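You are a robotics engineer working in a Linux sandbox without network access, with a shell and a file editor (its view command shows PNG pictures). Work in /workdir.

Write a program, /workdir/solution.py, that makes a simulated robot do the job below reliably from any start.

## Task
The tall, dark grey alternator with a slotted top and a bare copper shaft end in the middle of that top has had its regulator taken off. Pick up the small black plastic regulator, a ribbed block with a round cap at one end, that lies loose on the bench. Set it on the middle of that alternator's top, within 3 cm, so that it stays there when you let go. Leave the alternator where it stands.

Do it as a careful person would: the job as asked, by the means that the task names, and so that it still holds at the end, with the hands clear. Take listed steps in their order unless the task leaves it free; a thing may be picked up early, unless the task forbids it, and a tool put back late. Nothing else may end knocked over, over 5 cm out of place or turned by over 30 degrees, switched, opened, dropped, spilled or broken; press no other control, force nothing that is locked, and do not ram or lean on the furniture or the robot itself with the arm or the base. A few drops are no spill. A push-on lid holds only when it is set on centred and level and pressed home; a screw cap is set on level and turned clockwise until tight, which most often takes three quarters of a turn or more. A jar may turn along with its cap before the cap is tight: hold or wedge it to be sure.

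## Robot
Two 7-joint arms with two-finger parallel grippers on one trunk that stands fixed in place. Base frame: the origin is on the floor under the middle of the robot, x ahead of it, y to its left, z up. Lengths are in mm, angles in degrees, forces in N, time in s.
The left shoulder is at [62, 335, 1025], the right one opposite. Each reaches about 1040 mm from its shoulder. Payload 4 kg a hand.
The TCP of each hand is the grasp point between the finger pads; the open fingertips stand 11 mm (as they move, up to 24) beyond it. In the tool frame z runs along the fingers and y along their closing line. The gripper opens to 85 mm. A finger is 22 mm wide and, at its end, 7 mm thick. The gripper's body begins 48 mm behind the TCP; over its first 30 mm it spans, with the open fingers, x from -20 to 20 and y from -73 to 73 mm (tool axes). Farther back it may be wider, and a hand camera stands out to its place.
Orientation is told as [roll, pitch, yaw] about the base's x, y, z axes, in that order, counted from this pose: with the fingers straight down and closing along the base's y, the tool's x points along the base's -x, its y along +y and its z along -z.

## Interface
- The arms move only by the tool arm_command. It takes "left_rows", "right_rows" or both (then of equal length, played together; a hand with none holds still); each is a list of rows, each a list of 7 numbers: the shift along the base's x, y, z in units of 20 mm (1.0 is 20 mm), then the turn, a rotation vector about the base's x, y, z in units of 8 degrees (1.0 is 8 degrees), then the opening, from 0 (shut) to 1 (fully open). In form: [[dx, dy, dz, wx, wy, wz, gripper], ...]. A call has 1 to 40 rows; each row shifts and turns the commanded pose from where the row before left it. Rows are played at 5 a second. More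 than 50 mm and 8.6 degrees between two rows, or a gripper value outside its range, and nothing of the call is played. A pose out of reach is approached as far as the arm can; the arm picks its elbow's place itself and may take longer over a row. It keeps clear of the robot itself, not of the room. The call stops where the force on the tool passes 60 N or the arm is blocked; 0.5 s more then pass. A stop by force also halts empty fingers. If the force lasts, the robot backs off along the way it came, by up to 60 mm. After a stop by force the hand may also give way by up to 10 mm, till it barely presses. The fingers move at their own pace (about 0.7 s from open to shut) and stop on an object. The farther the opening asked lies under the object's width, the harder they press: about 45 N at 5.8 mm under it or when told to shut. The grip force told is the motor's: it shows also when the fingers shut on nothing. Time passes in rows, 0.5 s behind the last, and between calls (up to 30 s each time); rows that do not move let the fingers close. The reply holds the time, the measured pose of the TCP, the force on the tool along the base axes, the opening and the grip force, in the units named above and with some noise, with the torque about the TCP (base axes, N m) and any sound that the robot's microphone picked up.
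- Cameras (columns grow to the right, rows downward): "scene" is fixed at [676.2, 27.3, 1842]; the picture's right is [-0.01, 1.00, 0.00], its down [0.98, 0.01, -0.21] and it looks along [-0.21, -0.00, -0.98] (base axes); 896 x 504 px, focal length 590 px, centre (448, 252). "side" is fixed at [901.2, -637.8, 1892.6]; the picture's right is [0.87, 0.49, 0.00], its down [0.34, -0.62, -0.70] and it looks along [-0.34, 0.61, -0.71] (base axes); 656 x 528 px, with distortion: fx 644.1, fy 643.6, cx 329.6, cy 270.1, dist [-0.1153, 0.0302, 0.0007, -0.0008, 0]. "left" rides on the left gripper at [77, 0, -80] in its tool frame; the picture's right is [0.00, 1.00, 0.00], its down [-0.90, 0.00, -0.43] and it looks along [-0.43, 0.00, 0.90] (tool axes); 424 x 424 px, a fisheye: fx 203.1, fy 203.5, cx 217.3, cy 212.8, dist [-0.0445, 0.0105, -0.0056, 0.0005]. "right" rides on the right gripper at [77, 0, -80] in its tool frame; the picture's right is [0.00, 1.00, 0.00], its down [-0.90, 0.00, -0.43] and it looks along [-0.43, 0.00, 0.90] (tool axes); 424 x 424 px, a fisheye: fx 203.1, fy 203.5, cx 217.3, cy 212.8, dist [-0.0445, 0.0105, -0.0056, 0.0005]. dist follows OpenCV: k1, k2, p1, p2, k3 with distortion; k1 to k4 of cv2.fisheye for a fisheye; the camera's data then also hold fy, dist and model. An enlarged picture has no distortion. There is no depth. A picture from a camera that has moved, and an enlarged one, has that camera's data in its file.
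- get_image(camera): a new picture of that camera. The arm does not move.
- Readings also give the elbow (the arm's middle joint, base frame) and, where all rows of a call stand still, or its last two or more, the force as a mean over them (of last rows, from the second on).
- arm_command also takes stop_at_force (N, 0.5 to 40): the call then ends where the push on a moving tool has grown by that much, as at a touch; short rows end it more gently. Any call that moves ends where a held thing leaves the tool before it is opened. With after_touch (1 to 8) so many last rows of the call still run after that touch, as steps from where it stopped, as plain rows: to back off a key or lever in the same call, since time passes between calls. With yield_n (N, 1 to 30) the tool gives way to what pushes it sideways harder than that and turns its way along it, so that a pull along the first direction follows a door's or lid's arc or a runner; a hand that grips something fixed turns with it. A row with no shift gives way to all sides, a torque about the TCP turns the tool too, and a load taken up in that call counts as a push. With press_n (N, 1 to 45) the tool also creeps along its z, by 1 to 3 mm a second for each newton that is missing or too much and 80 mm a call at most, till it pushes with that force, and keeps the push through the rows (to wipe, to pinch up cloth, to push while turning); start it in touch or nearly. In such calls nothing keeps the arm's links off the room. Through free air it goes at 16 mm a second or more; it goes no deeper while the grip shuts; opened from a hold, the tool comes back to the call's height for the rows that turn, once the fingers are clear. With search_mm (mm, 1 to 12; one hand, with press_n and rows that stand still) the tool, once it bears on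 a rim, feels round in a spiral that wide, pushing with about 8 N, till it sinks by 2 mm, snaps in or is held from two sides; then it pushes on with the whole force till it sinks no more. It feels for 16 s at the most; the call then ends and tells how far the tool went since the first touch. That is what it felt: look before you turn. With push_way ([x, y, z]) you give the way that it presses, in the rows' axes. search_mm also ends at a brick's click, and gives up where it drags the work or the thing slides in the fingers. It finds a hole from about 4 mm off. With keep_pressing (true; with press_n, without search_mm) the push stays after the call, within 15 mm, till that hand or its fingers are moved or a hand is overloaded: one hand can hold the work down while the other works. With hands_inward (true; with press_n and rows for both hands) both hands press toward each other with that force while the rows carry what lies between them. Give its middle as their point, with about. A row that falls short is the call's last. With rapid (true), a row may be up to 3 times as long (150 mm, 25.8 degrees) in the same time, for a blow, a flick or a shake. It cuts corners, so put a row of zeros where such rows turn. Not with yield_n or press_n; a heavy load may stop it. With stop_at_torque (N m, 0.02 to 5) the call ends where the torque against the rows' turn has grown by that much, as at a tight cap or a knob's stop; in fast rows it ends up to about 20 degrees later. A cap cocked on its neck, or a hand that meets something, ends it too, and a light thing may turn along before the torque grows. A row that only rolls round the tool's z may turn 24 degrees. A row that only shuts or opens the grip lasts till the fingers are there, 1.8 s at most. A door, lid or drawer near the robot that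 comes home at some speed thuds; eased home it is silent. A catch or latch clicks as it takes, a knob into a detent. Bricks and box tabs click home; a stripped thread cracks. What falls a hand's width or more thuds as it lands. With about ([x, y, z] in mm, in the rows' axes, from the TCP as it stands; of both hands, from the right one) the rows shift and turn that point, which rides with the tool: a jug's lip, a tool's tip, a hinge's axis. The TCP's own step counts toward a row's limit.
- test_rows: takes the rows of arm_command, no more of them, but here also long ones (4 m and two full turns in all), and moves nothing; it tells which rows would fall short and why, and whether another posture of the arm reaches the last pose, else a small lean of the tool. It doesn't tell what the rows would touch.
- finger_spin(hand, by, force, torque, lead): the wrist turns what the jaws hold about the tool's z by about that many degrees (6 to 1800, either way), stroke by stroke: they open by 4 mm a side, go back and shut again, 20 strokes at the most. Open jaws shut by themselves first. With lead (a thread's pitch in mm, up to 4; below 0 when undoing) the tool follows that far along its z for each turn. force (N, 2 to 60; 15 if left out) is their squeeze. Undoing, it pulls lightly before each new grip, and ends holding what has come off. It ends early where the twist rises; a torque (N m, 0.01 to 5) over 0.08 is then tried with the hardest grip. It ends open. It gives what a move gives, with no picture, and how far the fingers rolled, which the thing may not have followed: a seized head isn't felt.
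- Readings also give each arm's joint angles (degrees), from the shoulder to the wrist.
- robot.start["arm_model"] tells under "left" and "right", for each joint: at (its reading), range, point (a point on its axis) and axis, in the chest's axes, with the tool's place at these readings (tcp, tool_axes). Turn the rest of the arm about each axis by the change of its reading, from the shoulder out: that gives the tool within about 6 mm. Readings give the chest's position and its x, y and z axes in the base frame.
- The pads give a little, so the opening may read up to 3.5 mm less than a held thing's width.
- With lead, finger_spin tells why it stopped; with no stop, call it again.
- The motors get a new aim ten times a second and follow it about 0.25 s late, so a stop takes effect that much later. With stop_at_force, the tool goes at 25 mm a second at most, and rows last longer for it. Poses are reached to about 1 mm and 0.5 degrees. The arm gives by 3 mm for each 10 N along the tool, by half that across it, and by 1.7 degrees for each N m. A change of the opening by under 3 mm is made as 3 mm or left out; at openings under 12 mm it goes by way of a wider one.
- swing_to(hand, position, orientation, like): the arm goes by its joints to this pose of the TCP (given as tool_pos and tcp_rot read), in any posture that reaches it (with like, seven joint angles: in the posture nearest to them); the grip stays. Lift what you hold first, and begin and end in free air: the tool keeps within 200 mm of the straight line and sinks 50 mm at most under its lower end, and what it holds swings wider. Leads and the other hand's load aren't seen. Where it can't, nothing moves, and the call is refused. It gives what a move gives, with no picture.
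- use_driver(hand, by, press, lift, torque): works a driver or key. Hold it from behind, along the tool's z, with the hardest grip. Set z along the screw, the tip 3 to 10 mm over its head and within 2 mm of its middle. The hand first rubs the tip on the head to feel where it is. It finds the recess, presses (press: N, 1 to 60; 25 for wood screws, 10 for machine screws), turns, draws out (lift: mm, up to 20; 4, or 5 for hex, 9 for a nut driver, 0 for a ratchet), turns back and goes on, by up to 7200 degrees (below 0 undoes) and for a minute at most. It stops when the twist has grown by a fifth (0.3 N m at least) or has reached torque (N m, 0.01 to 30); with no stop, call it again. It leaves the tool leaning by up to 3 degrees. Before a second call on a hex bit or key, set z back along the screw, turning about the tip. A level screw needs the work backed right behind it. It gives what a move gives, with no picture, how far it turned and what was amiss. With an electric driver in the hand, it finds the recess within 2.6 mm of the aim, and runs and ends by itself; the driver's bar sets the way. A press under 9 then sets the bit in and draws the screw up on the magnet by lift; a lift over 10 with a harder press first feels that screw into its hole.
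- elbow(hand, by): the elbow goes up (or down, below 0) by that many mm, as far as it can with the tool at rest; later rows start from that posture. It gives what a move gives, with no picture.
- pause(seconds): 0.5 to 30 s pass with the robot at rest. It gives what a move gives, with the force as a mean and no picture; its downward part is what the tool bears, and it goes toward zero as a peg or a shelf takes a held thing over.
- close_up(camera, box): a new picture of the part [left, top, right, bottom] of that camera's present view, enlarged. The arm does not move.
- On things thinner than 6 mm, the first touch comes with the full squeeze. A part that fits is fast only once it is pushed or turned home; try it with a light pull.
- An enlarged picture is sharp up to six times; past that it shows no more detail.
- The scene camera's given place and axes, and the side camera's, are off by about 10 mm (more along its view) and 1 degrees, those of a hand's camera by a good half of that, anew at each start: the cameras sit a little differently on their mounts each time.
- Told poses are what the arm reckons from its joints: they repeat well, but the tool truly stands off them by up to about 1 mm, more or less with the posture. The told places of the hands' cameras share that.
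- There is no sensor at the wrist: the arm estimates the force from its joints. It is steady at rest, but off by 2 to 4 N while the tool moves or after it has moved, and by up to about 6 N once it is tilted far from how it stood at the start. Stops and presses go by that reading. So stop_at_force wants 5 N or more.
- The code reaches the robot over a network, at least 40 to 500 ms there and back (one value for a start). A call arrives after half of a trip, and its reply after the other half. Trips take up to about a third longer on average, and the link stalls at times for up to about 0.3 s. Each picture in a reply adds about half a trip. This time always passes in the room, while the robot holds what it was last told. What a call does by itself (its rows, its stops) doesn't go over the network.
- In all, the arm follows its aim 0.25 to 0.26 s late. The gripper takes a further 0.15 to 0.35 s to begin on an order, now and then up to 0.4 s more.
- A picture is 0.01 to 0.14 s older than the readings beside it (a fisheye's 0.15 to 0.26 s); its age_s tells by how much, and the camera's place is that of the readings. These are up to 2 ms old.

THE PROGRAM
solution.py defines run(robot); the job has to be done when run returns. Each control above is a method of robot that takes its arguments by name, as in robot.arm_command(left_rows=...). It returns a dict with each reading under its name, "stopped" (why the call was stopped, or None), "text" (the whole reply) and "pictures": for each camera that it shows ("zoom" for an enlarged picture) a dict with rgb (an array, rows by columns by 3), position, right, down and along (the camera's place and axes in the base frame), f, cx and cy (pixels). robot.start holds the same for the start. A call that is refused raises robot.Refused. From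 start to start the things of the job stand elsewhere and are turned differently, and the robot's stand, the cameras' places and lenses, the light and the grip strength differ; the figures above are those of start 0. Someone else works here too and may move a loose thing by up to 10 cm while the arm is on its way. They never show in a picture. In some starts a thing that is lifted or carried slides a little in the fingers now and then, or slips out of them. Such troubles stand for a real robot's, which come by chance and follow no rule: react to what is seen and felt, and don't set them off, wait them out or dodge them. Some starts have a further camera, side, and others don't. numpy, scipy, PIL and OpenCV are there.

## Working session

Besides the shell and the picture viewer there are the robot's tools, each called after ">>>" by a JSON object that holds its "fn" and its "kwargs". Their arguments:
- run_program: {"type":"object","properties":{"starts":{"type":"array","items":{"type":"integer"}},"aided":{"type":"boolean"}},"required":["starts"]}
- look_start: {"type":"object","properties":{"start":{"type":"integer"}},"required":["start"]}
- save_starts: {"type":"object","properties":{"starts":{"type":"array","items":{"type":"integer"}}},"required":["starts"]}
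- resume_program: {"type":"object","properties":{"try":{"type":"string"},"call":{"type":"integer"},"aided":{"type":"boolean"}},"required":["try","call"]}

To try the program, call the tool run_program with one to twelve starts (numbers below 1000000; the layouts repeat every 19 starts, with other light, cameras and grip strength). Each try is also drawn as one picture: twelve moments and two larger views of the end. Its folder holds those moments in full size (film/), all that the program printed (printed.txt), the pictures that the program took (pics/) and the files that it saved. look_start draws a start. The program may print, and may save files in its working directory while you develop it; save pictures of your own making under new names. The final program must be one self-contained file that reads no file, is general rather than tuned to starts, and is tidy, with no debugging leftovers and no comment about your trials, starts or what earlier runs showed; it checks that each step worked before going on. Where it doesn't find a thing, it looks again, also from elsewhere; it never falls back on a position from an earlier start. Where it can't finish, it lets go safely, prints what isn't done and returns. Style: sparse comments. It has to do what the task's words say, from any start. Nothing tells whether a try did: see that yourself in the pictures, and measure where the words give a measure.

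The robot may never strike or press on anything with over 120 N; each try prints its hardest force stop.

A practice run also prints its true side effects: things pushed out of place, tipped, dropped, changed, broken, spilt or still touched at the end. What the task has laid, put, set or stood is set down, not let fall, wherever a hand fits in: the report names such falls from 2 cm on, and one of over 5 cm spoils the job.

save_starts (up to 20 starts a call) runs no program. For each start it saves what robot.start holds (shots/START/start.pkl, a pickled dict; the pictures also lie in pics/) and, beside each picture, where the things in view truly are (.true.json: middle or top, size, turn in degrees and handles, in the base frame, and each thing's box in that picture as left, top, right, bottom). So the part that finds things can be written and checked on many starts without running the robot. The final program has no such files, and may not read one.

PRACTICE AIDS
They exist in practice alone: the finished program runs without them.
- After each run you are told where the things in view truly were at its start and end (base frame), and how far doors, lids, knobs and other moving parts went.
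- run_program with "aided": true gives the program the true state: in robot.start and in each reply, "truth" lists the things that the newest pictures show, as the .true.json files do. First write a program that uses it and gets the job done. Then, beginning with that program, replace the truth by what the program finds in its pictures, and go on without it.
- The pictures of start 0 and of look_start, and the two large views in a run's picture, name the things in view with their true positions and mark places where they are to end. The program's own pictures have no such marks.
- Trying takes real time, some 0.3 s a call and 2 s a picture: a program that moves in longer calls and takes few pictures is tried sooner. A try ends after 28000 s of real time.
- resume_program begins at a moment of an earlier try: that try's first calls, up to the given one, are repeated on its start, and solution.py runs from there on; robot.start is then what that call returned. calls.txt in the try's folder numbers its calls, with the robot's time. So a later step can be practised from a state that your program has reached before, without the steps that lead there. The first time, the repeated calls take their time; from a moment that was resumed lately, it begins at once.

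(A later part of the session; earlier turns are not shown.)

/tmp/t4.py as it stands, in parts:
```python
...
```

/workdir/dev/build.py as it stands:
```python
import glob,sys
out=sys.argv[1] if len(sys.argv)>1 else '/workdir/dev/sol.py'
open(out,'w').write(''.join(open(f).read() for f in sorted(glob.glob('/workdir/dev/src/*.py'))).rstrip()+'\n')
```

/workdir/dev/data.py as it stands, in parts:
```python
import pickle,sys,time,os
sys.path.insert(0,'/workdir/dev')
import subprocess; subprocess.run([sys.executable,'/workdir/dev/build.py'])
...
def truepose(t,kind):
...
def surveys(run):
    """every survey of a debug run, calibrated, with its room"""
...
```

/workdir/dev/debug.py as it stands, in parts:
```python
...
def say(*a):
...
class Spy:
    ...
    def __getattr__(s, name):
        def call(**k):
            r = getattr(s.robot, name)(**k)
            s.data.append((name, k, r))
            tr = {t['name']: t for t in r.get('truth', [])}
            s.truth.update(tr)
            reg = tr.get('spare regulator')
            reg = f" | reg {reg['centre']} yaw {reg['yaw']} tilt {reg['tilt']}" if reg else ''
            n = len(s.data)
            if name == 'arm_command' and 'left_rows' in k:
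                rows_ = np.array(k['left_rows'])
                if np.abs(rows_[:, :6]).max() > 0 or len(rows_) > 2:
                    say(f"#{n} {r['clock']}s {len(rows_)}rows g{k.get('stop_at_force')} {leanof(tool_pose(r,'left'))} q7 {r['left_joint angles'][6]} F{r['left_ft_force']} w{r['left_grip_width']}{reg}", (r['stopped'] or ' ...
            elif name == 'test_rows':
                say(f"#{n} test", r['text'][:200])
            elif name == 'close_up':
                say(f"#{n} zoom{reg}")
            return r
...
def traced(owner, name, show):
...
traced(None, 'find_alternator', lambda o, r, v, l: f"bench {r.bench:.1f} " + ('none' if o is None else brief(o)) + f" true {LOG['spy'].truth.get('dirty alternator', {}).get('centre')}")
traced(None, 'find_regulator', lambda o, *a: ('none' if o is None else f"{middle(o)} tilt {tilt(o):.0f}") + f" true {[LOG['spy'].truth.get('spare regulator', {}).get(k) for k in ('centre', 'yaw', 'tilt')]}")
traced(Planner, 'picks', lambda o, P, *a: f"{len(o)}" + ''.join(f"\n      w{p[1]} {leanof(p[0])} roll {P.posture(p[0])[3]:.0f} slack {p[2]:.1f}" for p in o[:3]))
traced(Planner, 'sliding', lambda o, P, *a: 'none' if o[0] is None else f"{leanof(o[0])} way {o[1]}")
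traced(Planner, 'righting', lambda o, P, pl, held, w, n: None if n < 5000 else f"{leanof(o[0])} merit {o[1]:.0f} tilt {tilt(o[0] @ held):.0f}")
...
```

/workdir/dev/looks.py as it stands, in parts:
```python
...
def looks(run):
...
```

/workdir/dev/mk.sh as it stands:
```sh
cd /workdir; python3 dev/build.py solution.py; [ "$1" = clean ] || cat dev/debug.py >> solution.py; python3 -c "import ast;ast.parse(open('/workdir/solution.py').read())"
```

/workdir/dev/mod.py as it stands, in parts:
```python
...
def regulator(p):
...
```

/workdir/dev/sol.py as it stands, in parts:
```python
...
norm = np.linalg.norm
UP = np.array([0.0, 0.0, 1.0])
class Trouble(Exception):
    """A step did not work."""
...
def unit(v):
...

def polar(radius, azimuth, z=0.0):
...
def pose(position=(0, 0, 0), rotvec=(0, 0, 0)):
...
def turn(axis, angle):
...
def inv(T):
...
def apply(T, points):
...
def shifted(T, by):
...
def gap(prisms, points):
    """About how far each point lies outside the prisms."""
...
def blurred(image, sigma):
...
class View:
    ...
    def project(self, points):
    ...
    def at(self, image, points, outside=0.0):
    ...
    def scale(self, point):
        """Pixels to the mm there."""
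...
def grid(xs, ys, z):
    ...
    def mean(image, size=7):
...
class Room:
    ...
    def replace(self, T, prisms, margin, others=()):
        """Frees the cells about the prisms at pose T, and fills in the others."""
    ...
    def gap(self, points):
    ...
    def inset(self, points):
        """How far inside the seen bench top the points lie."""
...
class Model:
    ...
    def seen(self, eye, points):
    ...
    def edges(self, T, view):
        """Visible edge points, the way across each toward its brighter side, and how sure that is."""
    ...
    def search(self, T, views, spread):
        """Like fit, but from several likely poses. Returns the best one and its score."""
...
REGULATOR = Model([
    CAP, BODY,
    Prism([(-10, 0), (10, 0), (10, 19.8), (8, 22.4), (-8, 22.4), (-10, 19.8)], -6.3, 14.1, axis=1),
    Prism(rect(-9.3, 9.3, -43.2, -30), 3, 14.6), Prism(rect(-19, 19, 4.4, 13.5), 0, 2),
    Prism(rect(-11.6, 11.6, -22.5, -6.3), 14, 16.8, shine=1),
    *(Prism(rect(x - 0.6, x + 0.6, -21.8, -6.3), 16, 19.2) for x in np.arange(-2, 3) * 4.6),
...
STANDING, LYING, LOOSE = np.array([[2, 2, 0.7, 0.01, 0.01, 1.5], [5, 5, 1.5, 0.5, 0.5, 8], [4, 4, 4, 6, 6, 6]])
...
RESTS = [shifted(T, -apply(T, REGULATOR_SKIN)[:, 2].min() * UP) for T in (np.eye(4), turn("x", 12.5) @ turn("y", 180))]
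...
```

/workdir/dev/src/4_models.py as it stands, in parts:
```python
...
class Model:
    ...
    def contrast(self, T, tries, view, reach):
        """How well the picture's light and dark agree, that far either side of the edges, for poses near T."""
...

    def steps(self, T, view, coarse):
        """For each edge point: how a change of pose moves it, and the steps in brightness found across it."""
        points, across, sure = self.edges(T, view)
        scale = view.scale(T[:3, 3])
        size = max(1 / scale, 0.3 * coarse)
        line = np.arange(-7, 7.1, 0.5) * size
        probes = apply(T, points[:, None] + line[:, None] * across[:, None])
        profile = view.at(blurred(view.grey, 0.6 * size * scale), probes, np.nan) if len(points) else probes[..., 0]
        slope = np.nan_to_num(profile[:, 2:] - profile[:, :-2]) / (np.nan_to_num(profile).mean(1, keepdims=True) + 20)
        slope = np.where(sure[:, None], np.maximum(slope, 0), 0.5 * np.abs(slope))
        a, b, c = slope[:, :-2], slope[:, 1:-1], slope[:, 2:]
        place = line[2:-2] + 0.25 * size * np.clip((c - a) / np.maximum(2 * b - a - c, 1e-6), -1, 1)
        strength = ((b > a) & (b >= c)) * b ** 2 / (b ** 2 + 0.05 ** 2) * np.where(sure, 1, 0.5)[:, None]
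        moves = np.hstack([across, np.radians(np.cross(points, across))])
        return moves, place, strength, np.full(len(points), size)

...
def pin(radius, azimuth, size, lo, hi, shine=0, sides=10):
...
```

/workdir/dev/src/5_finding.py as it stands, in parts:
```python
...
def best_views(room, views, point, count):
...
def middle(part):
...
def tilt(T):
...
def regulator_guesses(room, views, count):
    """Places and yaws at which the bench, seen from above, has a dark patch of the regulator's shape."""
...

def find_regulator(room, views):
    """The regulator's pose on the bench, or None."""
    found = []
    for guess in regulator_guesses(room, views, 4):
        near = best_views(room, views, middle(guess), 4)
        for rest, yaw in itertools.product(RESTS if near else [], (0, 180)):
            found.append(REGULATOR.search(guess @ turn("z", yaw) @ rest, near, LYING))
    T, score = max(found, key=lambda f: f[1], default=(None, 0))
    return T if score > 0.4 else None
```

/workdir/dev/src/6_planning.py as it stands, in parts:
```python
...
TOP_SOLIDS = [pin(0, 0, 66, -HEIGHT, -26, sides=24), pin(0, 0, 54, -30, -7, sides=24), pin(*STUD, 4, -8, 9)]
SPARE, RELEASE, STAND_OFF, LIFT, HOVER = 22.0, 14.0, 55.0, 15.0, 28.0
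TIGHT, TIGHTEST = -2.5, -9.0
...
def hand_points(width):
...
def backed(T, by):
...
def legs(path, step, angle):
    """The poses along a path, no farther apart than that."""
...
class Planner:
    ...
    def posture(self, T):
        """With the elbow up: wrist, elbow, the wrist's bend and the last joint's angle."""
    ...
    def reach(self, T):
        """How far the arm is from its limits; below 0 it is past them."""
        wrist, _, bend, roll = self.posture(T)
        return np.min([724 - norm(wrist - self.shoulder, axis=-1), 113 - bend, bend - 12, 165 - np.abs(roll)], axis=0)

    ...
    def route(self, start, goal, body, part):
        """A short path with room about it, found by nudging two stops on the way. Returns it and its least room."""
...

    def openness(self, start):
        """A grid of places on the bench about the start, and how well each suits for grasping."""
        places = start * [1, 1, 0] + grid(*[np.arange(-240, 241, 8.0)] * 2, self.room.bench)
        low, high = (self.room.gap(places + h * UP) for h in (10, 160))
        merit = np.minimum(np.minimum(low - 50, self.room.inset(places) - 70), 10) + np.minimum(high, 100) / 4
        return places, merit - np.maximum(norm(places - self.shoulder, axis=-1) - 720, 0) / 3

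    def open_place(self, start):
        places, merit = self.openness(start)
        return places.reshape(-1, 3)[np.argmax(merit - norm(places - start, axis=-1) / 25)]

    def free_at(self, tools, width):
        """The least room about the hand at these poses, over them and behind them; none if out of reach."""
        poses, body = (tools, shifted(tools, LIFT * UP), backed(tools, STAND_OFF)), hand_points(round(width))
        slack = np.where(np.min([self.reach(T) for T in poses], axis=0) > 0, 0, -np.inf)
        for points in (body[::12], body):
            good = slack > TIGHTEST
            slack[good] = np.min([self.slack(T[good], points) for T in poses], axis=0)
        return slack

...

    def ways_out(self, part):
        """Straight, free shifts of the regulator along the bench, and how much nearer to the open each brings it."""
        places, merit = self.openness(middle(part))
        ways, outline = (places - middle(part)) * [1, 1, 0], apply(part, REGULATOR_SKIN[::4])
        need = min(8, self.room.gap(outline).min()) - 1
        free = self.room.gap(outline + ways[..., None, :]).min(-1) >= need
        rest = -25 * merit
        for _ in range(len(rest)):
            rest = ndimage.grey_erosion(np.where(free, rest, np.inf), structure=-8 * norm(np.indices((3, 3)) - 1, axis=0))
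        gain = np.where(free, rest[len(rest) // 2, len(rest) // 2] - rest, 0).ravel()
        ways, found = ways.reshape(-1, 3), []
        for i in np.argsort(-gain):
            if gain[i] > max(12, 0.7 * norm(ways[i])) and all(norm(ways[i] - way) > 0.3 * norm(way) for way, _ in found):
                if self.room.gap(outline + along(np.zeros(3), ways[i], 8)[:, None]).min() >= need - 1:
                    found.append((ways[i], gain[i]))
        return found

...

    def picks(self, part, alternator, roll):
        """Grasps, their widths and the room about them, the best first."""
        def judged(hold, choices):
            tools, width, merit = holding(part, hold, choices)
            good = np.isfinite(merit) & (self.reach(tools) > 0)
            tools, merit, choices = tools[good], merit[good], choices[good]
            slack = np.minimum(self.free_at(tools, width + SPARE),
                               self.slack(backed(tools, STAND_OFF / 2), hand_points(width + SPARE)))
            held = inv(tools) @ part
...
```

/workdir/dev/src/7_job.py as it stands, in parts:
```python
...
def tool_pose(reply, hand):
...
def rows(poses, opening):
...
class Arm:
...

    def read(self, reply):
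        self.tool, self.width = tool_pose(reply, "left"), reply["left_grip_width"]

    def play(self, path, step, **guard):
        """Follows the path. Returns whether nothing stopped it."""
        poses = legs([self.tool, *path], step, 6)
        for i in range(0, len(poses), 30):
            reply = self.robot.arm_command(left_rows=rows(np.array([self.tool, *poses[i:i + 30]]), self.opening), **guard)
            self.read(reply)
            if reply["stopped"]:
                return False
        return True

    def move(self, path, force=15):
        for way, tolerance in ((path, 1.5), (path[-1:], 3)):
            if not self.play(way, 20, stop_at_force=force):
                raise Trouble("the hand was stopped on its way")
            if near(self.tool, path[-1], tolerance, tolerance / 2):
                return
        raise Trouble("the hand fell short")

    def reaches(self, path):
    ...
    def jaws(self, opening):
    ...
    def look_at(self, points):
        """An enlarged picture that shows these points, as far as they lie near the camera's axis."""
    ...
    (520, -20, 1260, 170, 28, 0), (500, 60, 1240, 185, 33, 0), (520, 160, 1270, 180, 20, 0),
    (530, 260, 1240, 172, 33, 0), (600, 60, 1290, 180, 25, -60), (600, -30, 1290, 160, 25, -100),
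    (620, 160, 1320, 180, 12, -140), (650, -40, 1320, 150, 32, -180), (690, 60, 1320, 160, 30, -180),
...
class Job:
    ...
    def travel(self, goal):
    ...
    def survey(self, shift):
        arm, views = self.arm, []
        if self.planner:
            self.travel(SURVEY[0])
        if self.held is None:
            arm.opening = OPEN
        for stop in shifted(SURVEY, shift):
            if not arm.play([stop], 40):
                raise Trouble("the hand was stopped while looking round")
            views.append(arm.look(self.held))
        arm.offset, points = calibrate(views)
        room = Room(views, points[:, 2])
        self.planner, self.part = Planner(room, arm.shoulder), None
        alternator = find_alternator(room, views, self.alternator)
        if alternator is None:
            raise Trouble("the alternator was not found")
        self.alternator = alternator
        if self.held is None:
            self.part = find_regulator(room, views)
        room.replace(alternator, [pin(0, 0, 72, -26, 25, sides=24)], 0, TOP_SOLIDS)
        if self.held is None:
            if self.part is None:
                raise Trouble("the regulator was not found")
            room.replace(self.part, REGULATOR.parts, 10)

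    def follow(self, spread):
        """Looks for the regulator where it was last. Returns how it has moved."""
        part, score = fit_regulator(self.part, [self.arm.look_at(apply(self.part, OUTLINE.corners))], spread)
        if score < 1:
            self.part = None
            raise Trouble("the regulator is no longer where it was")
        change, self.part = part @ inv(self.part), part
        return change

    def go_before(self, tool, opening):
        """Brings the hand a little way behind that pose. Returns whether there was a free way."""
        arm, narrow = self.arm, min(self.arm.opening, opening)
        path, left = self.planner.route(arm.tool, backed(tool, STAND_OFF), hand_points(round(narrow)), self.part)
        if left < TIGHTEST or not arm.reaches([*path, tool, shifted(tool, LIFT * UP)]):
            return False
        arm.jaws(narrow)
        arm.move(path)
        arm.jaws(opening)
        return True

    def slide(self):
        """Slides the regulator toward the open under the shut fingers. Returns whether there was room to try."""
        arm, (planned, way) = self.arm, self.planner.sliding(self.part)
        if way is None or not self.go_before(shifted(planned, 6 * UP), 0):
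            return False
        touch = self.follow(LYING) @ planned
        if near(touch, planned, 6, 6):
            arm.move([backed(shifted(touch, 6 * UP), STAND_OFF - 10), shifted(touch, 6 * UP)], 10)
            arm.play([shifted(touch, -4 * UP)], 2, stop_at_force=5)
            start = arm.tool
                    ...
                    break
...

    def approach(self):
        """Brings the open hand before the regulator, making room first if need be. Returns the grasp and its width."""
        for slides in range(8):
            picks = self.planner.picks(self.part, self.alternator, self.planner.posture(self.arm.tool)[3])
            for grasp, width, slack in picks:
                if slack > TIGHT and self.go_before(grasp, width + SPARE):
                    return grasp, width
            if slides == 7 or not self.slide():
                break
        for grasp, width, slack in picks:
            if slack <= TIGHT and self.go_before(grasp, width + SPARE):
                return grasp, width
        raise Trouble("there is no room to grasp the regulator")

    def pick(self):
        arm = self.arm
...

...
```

```bash
cd /workdir && python3 /tmp/t4.py 017_start18 1 84 | cut -c1-190 | head -36; for s in 2 5; do python3 /tmp/t4.py 017_start$s 36 56 | cut -c1-190 | head -8; done
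```

```text
2 [ 623.  -38. 1225.] lean 28 az 170 low roll 154 reach 4 q [ 37.  39.  -8.  24.  20.  93. 153.] elbow [ 273.  175. 1353.] model [ 266.  165. 1352.] 93
5 [ 607.   69. 1215.] lean 33 az 185 low roll 138 reach 27 q [ 33.  23.  -4.  56.  24.  77. 138.] elbow [ 198.  246. 1413.] model [ 193.  238. 1413.] 77
8 [ 620.  159. 1222.] lean 20 az 178 low roll 161 reach 4 q [ 18.  27.  -5.  42.   9.  92. 160.] elbow [ 242.  277. 1400.] model [ 238.  268. 1401.] 92
11 [ 637.  245. 1214.] lean 33 az 172 low roll 179 reach -14 q [ -3.  15. -16.  68.   6.  65. 176.] elbow [ 168.  341. 1431.] model [ 163.  319. 1433.] 65
14 [ 668.  126. 1234.] lean 25 az 181 low roll 99 reach 10 q [22. 35. -4. 28. 13. 94. 98.] elbow [ 285.  244. 1370.] model [ 283.  237. 1370.] 94
17 [ 646.   34. 1211.] lean 25 az 160 flip roll 72 reach 19 q [27. 34. -4. 34.  6. 88. 71.] elbow [ 273.  227. 1373.] model [ 269.  220. 1373.] 88
20 [ 579.  209. 1230.] lean 12 az 179 flip roll 26 reach 10 q [ 17.  26.   6.  40.  -0. 102.  28.] elbow [ 236.  281. 1404.] model [ 238.  286. 1404.] 103
23 [ 630.  -27. 1212.] lean 32 az 150 flip roll -3 reach 39 q [34. 30.  4. 45. -2. 74. -1.] elbow [ 234.  217. 1391.] model [ 237.  220. 1390.] 74
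26 [ 665.   69. 1211.] lean 30 az 161 flip roll -5 reach 38 q [28. 28.  7. 47. -2. 75. -3.] elbow [ 239.  243. 1395.] model [ 243.  250. 1395.] 75
29 [ 683.  160. 1212.] lean 30 az 180 flip roll -21 reach 35 q [ 26.  28.  13.  47.   2.  77. -16.] elbow [ 240.  249. 1397.] model [ 246.  266. 1397.] 78
32 [ 695.  226. 1215.] lean 28 az 199 flip roll -55 reach 26 q [ 26.  33.  24.  38.  -1.  86. -48.] elbow [ 269.  235. 1378.] model [ 276.  267. 1381.] 87
35 [ 625.  184. 1220.] lean 20 az 181 flip roll -98 reach 21 q [ 30.  27.  28.  43. -10.  92. -89.] elbow [ 232.  238. 1397.] model [ 242.  275. 1401.] 92
40 [ 655.  151. 1013.] lean 53 az 207 flip roll -117 reach 39 q [ 64.  36.  42.  96.  42.  34. -99.] elbow [ 174.  108. 1363.] model [ 235.  198. 1384.] 51
41 [671. 116. 934.] lean 69 az 191 flip roll -144 reach 21 q [  84.   79.   86.  113.   50.  -21. -116.] elbow [ 112.  -82. 1096.] model [ 284.  149. 1331.] 54
42 [670. 115. 933.] lean 69 az 190 flip roll -145 reach 20 q [  84.   80.   86.  113.   49.  -22. -115.] elbow [ 111.  -83. 1090.] model [ 284.  148. 1330.] 55
46 [721. 124. 909.] lean 69 az 190 flip roll -145 reach 20 q [  77.   84.   85.  107.   44.  -24. -114.] elbow [ 164.  -77. 1060.] model [ 323.  153. 1301.] 52
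50 [670. 115. 929.] lean 69 az 190 flip roll -147 reach 18 q [  84.   81.   86.  114.   46.  -23. -113.] elbow [ 112.  -84. 1083.] model [ 288.  146. 1326.] 55
51 [ 641.  108. 1027.] lean 59 az 197 flip roll -61 reach 37 q [  88.   65.   95.  103.  119.  -29. -125.] elbow [  83.  -53. 1198.] model [ 214.  192. 1391.] 49
52 [ 634.   70. 1088.] lean 45 az 200 low roll 32 reach 47 q [ 83.  52.  90.  81. 145. -54. -90.] elbow [ 114.    0. 1281.] model [ 207.  201. 1397.] 59
53 [ 628.   32. 1148.] lean 32 az 190 low roll 108 reach 40 q [ 68.  40.  70.  58. 154. -73. -44.] elbow [ 169.   79. 1345.] model [ 225.  202. 1390.] 73
54 [ 624.  -39. 1225.] lean 28 az 170 low roll 154 reach 3 q [ 52.  41.  56.  25. 148. -94. -15.] elbow [ 242.  114. 1337.] model [ 267.  165. 1351.] 93
55 [ 624.  -19. 1225.] lean 28 az 170 low roll 155 reach 10 q [ 52.  39.  56.  30. 149. -93. -12.] elbow [ 232.  121. 1347.] model [ 259.  181. 1363.] 91
58 [ 607.   90. 1216.] lean 33 az 184 low roll 140 reach 25 q [ 70.  30.  73.  61. 158. -75. -14.] elbow [ 142.  131. 1386.] model [ 183.  252. 1420.] 74
61 [ 620.  181. 1221.] lean 20 az 180 low roll 162 reach 3 q [ 44.  31.  63.  46. 148. -95.   1.] elbow [ 228.  181. 1381.] model [ 234.  277. 1405.] 91
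64 [ 637.  263. 1215.] lean 33 az 172 low roll -178 reach -13 q [ 47.  20.  64.  70. 150. -70.  21.] elbow [ 167.  228. 1419.] model [ 162.  323. 1434.] 65
67 [ 668.  148. 1233.] lean 25 az 181 low roll 101 reach 16 q [ 40.  39.  71.  33. 136. -98. -62.] elbow [ 272.  163. 1348.] model [ 275.  251. 1378.] 93
70 [ 647.   54. 1211.] lean 25 az 161 flip roll 73 reach 24 q [ 48.  40.  72.  38. 131. -95. -88.] elbow [ 250.  133. 1344.] model [ 265.  231. 1379.] 87
73 [ 578.  229. 1229.] lean 12 az 180 flip roll 27 reach 12 q [  42.   35.   83.   44.  134. -111. -128.] elbow [ 251.  174. 1366.] model [ 231.  295. 1408.] 101
76 [ 631.   -9. 1212.] lean 32 az 150 flip roll -2 reach 40 q [  61.   40.   84.   49.  121.  -87. -156.] elbow [ 206.   93. 1341.] model [ 231.  231. 1396.] 73
79 [ 665.   89. 1212.] lean 30 az 160 flip roll -3 reach 38 q [  52.   40.   84.   50.  122.  -89. -158.] elbow [ 237.  118. 1343.] model [ 239.  260. 1400.] 75
82 [ 682.  180. 1212.] lean 30 az 180 flip roll -18 reach 37 q [  49.   42.   90.   51.  125.  -89. -169.] elbow [ 254.  123. 1336.] model [ 239.  276. 1402.] 76
{'at': [25.84, 4.43, -7.56, 76.78, 0.58, 98.79, 146.71], 'range': [[-175.0, 175.0], [-126.0, 126.0], [-175.0, 175.0], [2.0, 145.0], [-175.0, 175.0], [-117.0, 117.0], [-175.0, 175.0]], 'point
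40 [693. 138. 962.] lean 26 az 98 low roll -91 reach 41 q [ 12.  48.  15.  56. -39.  76. -85.] elbow [ 366.  273. 1308.] model [ 369.  304. 1312.] 72
44 [698. 113. 909.] lean 26 az 100 low roll -90 reach 49 q [ 14.  51.  14.  60. -40.  68. -84.] elbow [ 379.  259. 1290.] model [ 383.  290. 1294.] 64
48 [695. 138. 959.] lean 26 az 100 low roll -91 reach 42 q [ 12.  47.  15.  57. -38.  74. -85.] elbow [ 366.  274. 1308.] model [ 368.  304. 1312.] 71
49 [ 614.   42. 1106.] lean 20 az 126 flip roll -9 reach 38 q [ 23.  31.   2.  57. -12.  75.  -7.] elbow [ 262.  251. 1385.] model [ 262.  250. 1385.] 75
50 [ 620.   -8. 1182.] lean 23 az 159 low roll 93 reach 27 q [ 28.  35. -14.  37.  14.  86.  90.] elbow [ 275.  220. 1369.] model [ 261.  201. 1371.] 86
51 [ 624.  -38. 1227.] lean 28 az 169 low roll 155 reach 2 q [ 35.  40. -18.  22.  27.  94. 152.] elbow [ 284.  180. 1348.] model [ 270.  164. 1349.] 94
52 [ 624.  -18. 1225.] lean 28 az 170 low roll 155 reach 10 q [ 32.  37. -19.  29.  27.  91. 151.] elbow [ 275.  201. 1363.] model [ 257.  182. 1365.] 90
55 [ 608.   88. 1215.] lean 33 az 185 low roll 139 reach 26 q [ 25.  22. -15.  59.  29.  76. 136.] elbow [ 201.  270. 1417.] model [ 185.  249. 1418.] 75
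40 [729. 162. 959.] lean 31 az 105 low roll -92 reach 43 q [  8.  50.  16.  53. -44.  75. -87.] elbow [ 383.  293. 1292.] model [ 383.  325. 1297.] 70
44 [738. 134. 910.] lean 31 az 105 low roll -92 reach 48 q [ 10.  54.  15.  55. -45.  69. -86.] elbow [ 397.  277. 1271.] model [ 400.  310. 1275.] 65
48 [731. 162. 958.] lean 31 az 105 low roll -93 reach 43 q [  8.  50.  16.  53. -44.  74. -87.] elbow [ 383.  293. 1292.] model [ 384.  325. 1296.] 70
49 [ 681.   99. 1062.] lean 23 az 127 flip roll 2 reach 43 q [ 15.  37.   3.  55. -17.  71.   4.] elbow [ 306.  270. 1361.] model [ 307.  272. 1362.] 70
50 [ 661.   53. 1122.] lean 24 az 158 low roll 101 reach 42 q [ 18.  33. -15.  53.  12.  72.  96.] elbow [ 279.  263. 1378.] model [ 264.  237. 1381.] 71
51 [ 624.  -38. 1226.] lean 28 az 170 low roll 154 reach 0 q [ 35.  41. -20.  21.  30.  95. 151.] elbow [ 287.  178. 1345.] model [ 271.  161. 1346.] 95
52 [ 624.  -19. 1226.] lean 28 az 170 low roll 155 reach 10 q [ 32.  37. -21.  29.  28.  91. 151.] elbow [ 276.  204. 1364.] model [ 255.  183. 1367.] 90
55 [ 607.   90. 1214.] lean 33 az 185 low roll 139 reach 26 q [ 24.  22. -18.  59.  29.  76. 135.] elbow [ 202.  274. 1417.] model [ 184.  251. 1419.] 74
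```

```bash
cd /workdir && cat > /tmp/t5.py <<'E'
import sys; sys.path.insert(0,'/workdir/dev')
from looks import *
import glob
def split(T,view):
    m=REGULATOR; p,a,s=m.edges(T,view); eye=apply(inv(T),view.eye[None])[0]
    out=np.maximum(m.seen(eye,p+0.1*a)[0],m.seen(eye,p-0.1*a)[0])>9e3
    px=1/view.scale(T[:3,3]); reach=max(1,px); im=blurred(view.log,0.4*reach/px)
    d,l=(view.at(im,apply(T,p+k*a),np.nan) for k in (-reach,reach)); c=np.nan_to_num(np.tanh((l-d)/0.3))
    return [(int((s&o).sum()),round(float(c[s&o].mean()),2) if (s&o).any() else 0) for o in (out,~out)]
for run in ['015_start3','015_start4','015_start6','015_start9','015_start10','017_start2','017_start5','017_start18','017_start14','013_start8']:
    L=[l for l in looks(run) if l['reg'] and 'spare regulator' in l['truth'] and l['truth']['spare regulator']['centre'][2]<900]
    for l in L[:2]:
        t=l['truth']['spare regulator']; T=truepose(t,'reg'); v=l['view']; res=[]
        for H in (T,T@turn('z',0)@RESTS[1]):
            F,sc=REGULATOR.search(H,[v],LYING); res.append(split(F,v))
        print(run,l['n'],t['tilt'],res)
E
python3 /tmp/t5.py; ls runs/017_start18/pics | tail -3; python3 - <<'E'
import sys; sys.path.insert(0,'/workdir/dev')
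from data import *
s=surveys('013_start8')[0](1); c=np.array(s['truth']['spare regulator']['centre']); print(s['truth']['spare regulator'])
ims=[]
for v in sorted(s['views'],key=lambda v:norm(v.eye-c))[:4]:
    u=v.project(c); ims.append(cv2.resize(cv2.getRectSubPix(v.rgb[...,::-1].astype('u1'),(80,80),tuple(map(float,u))),None,fx=4,fy=4,interpolation=cv2.INTER_CUBIC))
cv2.imwrite('/workdir/pics/a.png',np.hstack(ims))
E
```

```text
015_start3 42 0 [[(133, 0.62), (173, 0.77)], [(104, 0.29), (10, 0.0)]]
015_start3 45 0 [[(78, 0.32), (150, 0.67)], [(74, 0.26), (4, 0.62)]]
015_start4 44 0 [[(150, 0.72), (178, 0.81)], [(146, 0.51), (10, 0.31)]]
015_start4 47 0 [[(164, 0.33), (173, 0.81)], [(165, 0.29), (9, -0.14)]]
015_start6 43 0 [[(142, 0.76), (195, 0.84)], [(178, 0.61), (10, -0.32)]]
015_start6 46 0 [[(134, 0.75), (192, 0.82)], [(166, 0.55), (6, -0.28)]]
015_start9 42 0 [[(142, 0.66), (62, 0.56)], [(137, 0.46), (14, -0.06)]]
015_start9 45 0 [[(134, 0.58), (29, 0.64)], [(122, 0.43), (10, 0.01)]]
015_start10 43 0 [[(142, 0.82), (178, 0.81)], [(116, 0.41), (10, -0.16)]]
015_start10 46 0 [[(161, 0.43), (186, 0.82)], [(154, 0.4), (10, 0.29)]]
017_start2 43 0 [[(126, 0.72), (114, 0.74)], [(146, 0.59), (10, 0.21)]]
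017_start2 46 0 [[(121, 0.36), (104, 0.68)], [(129, 0.27), (9, 0.59)]]
017_start5 43 0 [[(119, 0.85), (96, 0.84)], [(131, 0.56), (8, 0.02)]]
017_start5 46 0 [[(118, 0.23), (64, 0.69)], [(123, 0.16), (10, 0.45)]]
017_start18 45 0 [[(122, 0.9), (96, 0.72)], [(112, 0.49), (12, 0.31)]]
017_start18 48 0 [[(131, 0.87), (95, 0.71)], [(118, 0.37), (12, 0.48)]]
017_start14 45 0 [[(106, 0.85), (78, 0.79)], [(121, 0.61), (5, 0.29)]]
017_start14 53 0 [[(112, 0.82), (73, 0.77)], [(125, 0.61), (4, 0.33)]]
013_start8 42 0 [[(131, 0.88), (186, 0.83)], [(139, 0.59), (7, -0.04)]]
013_start8 45 0 [[(118, 0.41), (130, 0.79)], [(105, 0.47), (5, -0.31)]]
173_left.png
176_left.json
176_left.png
{'name': 'spare regulator', 'centre': [745.0, 54.0, 890.0], 'size': [61.0, 87.0, 28.0], 'yaw': 134.0, 'tilt': 167, 'foot_top_z': [867.0, 913.0]}
```

View /workdir/pics/a.png

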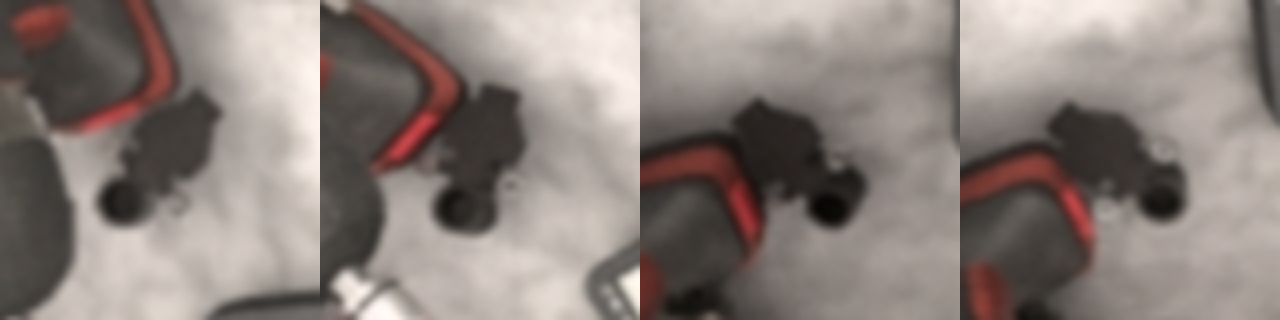

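```bash
cd /workdir && cp -r dev/src dev/src_with_slide && python3 - <<'E'
p='dev/src/6_planning.py'; s=open(p).read()
a=s.index('    def ways_out'); b=s.index('    def picks')
s=s[:a]+s[b:]
a=s.index('    def openness'); b=s.index('    def free_at')
s=s[:a]+'''    def open_place(self, start):
        """A place on the bench near the start, with room about it and over it."""
        places = start * [1, 1, 0] + grid(*[np.arange(-300, 301, 8.0)] * 2, self.room.bench).reshape(-1, 3)
        low, high = (self.room.gap(places + h * UP) for h in (10, 160))
        merit = np.minimum(np.minimum(low - 50, self.room.inset(places) - 70), 10) + np.minimum(high, 100) / 4
        merit -= norm(places - start, axis=1) / 25 + np.maximum(norm(places - self.shoulder, axis=1) - 720, 0) / 3
        return places[merit.argmax()]

'''+s[b:]
s=s.replace('''        return np.min([724 - norm(wrist - self.shoulder, axis=-1), 113 - bend, bend - 12, 165 - np.abs(roll)], axis=0)''',
'''        return np.min([724 - norm(wrist - self.shoulder, axis=-1), 113 - bend, bend - 15, 165 - np.abs(roll)], axis=0)''')
open(p,'w').write(s)

p='dev/src/4_models.py'; s=open(p).read()
s=s.replace('''    def steps(self''','''    def evidence(self, T, views):
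        """Like score, but a sum over the edges: it tells between poses that show different ones."""
        return sum(self.edges(T, view)[2].sum() * (self.contrast(T, T, view, 1.0) - 0.2) for view in views)

    def steps(self''')
open(p,'w').write(s)

p='dev/src/5_finding.py'; s=open(p).read()
a=s.index('def find_regulator')
s=s[:a]+'''def likely_places(room, views):
    """Poses at which the regulator may lie, the likeliest first."""
    found = []
    for guess in regulator_guesses(room, views, 4):
        near = best_views(room, views, middle(guess), 4)
        if near:
            fits = [REGULATOR.search(guess @ turn("z", yaw) @ rest, near, LYING) for rest in RESTS for yaw in (0, 180)]
            found.append(max(fits, key=lambda f: f[1]))
    return [T for T, score in sorted(found, key=lambda f: -f[1]) if score > 0.3]


def identify(guess, views):
    """The regulator's pose near the guess, from enlarged pictures, or None."""
    flat = guess @ inv(RESTS[int(tilt(guess) > 90)])
    fits = [REGULATOR.search(flat @ rest, views, LYING) for rest in RESTS]
    T, score = max(fits, key=lambda f: REGULATOR.evidence(f[0], views))
    return T if score > 0.5 else None
'''
open(p,'w').write(s)

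p='dev/src/7_job.py'; s=open(p).read()
a=s.index('    def slide'); b=s.index('    def pick(self)')
s=s[:a]+s[b:]
a=s.index('    def go_before'); b=s.index('    def pick(self)')
s=s[:a]+'''    def approach(self):
        """Brings the open hand before the regulator. Returns the grasp and the width to be held."""
        arm, planner = self.arm, self.planner
        for grasp, width, _ in planner.picks(self.part, self.alternator, planner.posture(arm.tool)[3]):
            path, left = planner.route(arm.tool, backed(grasp, STAND_OFF), hand_points(width + SPARE), self.part)
            if left > TIGHTEST and arm.reaches([*path, grasp, shifted(grasp, LIFT * UP)]):
                arm.jaws(width + SPARE)
                arm.move(path)
                return grasp, width
        raise Trouble("there is no room to grasp the regulator")

'''+s[b:]
a=s.index('    def read(self'); b=s.index('    def move(self')
s=s[:a]+'''    def read(self, reply):
        self.tool, self.width = tool_pose(reply, "left"), reply["left_grip_width"]
        self.joints, self.elbow = reply["left_joint angles"], reply["left_elbow"]

    def play(self, path, step, **guard):
        """Follows the path with the elbow up. Returns whether nothing stopped it."""
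        poses = legs([self.tool, *path], step, 6)
        for i in range(0, len(poses), 15):
            stretch = np.array([self.tool, *legs([self.tool, *poses[i:i + 15]], step + 5, 8)])
            reply = self.robot.arm_command(left_rows=rows(stretch, self.opening), **guard)
            self.read(reply)
            if reply["stopped"] or not near(self.tool, stretch[-1], 25, 15):
                return False
            sag = posture(self.shoulder, self.tool)[1][2] - self.elbow[2]
            if sag > 20:
                self.read(self.robot.elbow(hand="left", by=float(sag)))
        return True

'''+s[b:]
s=s.replace("posture(self.shoulder, self.tool)[1][2]","Planner(None, self.shoulder).posture(self.tool)[1][2]")
s=s.replace("(530, 260, 1240, 172, 33, 0)","(530, 260, 1240, 172, 33, -20)")
a=s.index('        if self.held is None:\n            self.part = find_regulator'); b=s.index('    def follow')
s=s[:a]+'''        guesses = likely_places(room, views) if self.held is None else []
        room.replace(alternator, [pin(0, 0, 72, -26, 25, sides=24)], 0, TOP_SOLIDS)
        if self.held is None:
            self.locate(guesses, views)

    def locate(self, guesses, views):
        """Looks closely at the likely places, each from two of the survey's poses, till the regulator is known."""
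        for guess in guesses:
            point, close = middle(guess), []
            fit = [v for v in best_views(self.planner.room, views, point, 12)
                   if unit(point - v.eye) @ v.pose[:3, 2] > 0.78 and self.planner.reach(v.tool) > 0]
            for view in fit[:1] + [v for v in fit if unit(point - v.eye) @ unit(point - fit[0].eye) < 0.97][:1]:
                self.travel(view.tool)
                close.append(self.arm.look_at(point + polar(55, np.arange(0, 360, 45))))
            self.part = identify(guess, close) if close else None
            if self.part is not None:
                return self.planner.room.replace(self.part, REGULATOR.parts, 10)
        raise Trouble("the regulator was not found")

'''+s[b:]
open(p,'w').write(s)
p='dev/debug.py'; s=open(p).read()
import re
s=''.join(l for l in s.splitlines(True) if "'sliding'" not in l)
s=s.replace("traced(None, 'find_regulator', lambda o, *a: ('none'","traced(None, 'likely_places', lambda o, *a: ' '.join(f'{middle(T)}/{tilt(T):.0f}' for T in o))\ntraced(None, 'identify', lambda o, g, v: f'{len(v)} views ' + (f'score {REGULATOR.score(o, v):.2f} ' if o is not None else '') + ('none'")
s=s.replace("q7 {r['left_joint angles'][6]}","q567 {[round(q) for q in r['left_joint angles'][4:]]}")
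s=s.replace("            elif name == 'close_up':","            elif name == 'elbow':\n                say(f\"#{n} elbow {k['by']:.0f} -> {r['left_elbow']}\")\n            elif name == 'close_up':")
open(p,'w').write(s)
E
sh dev/mk.sh
```

```text
(no output)
```

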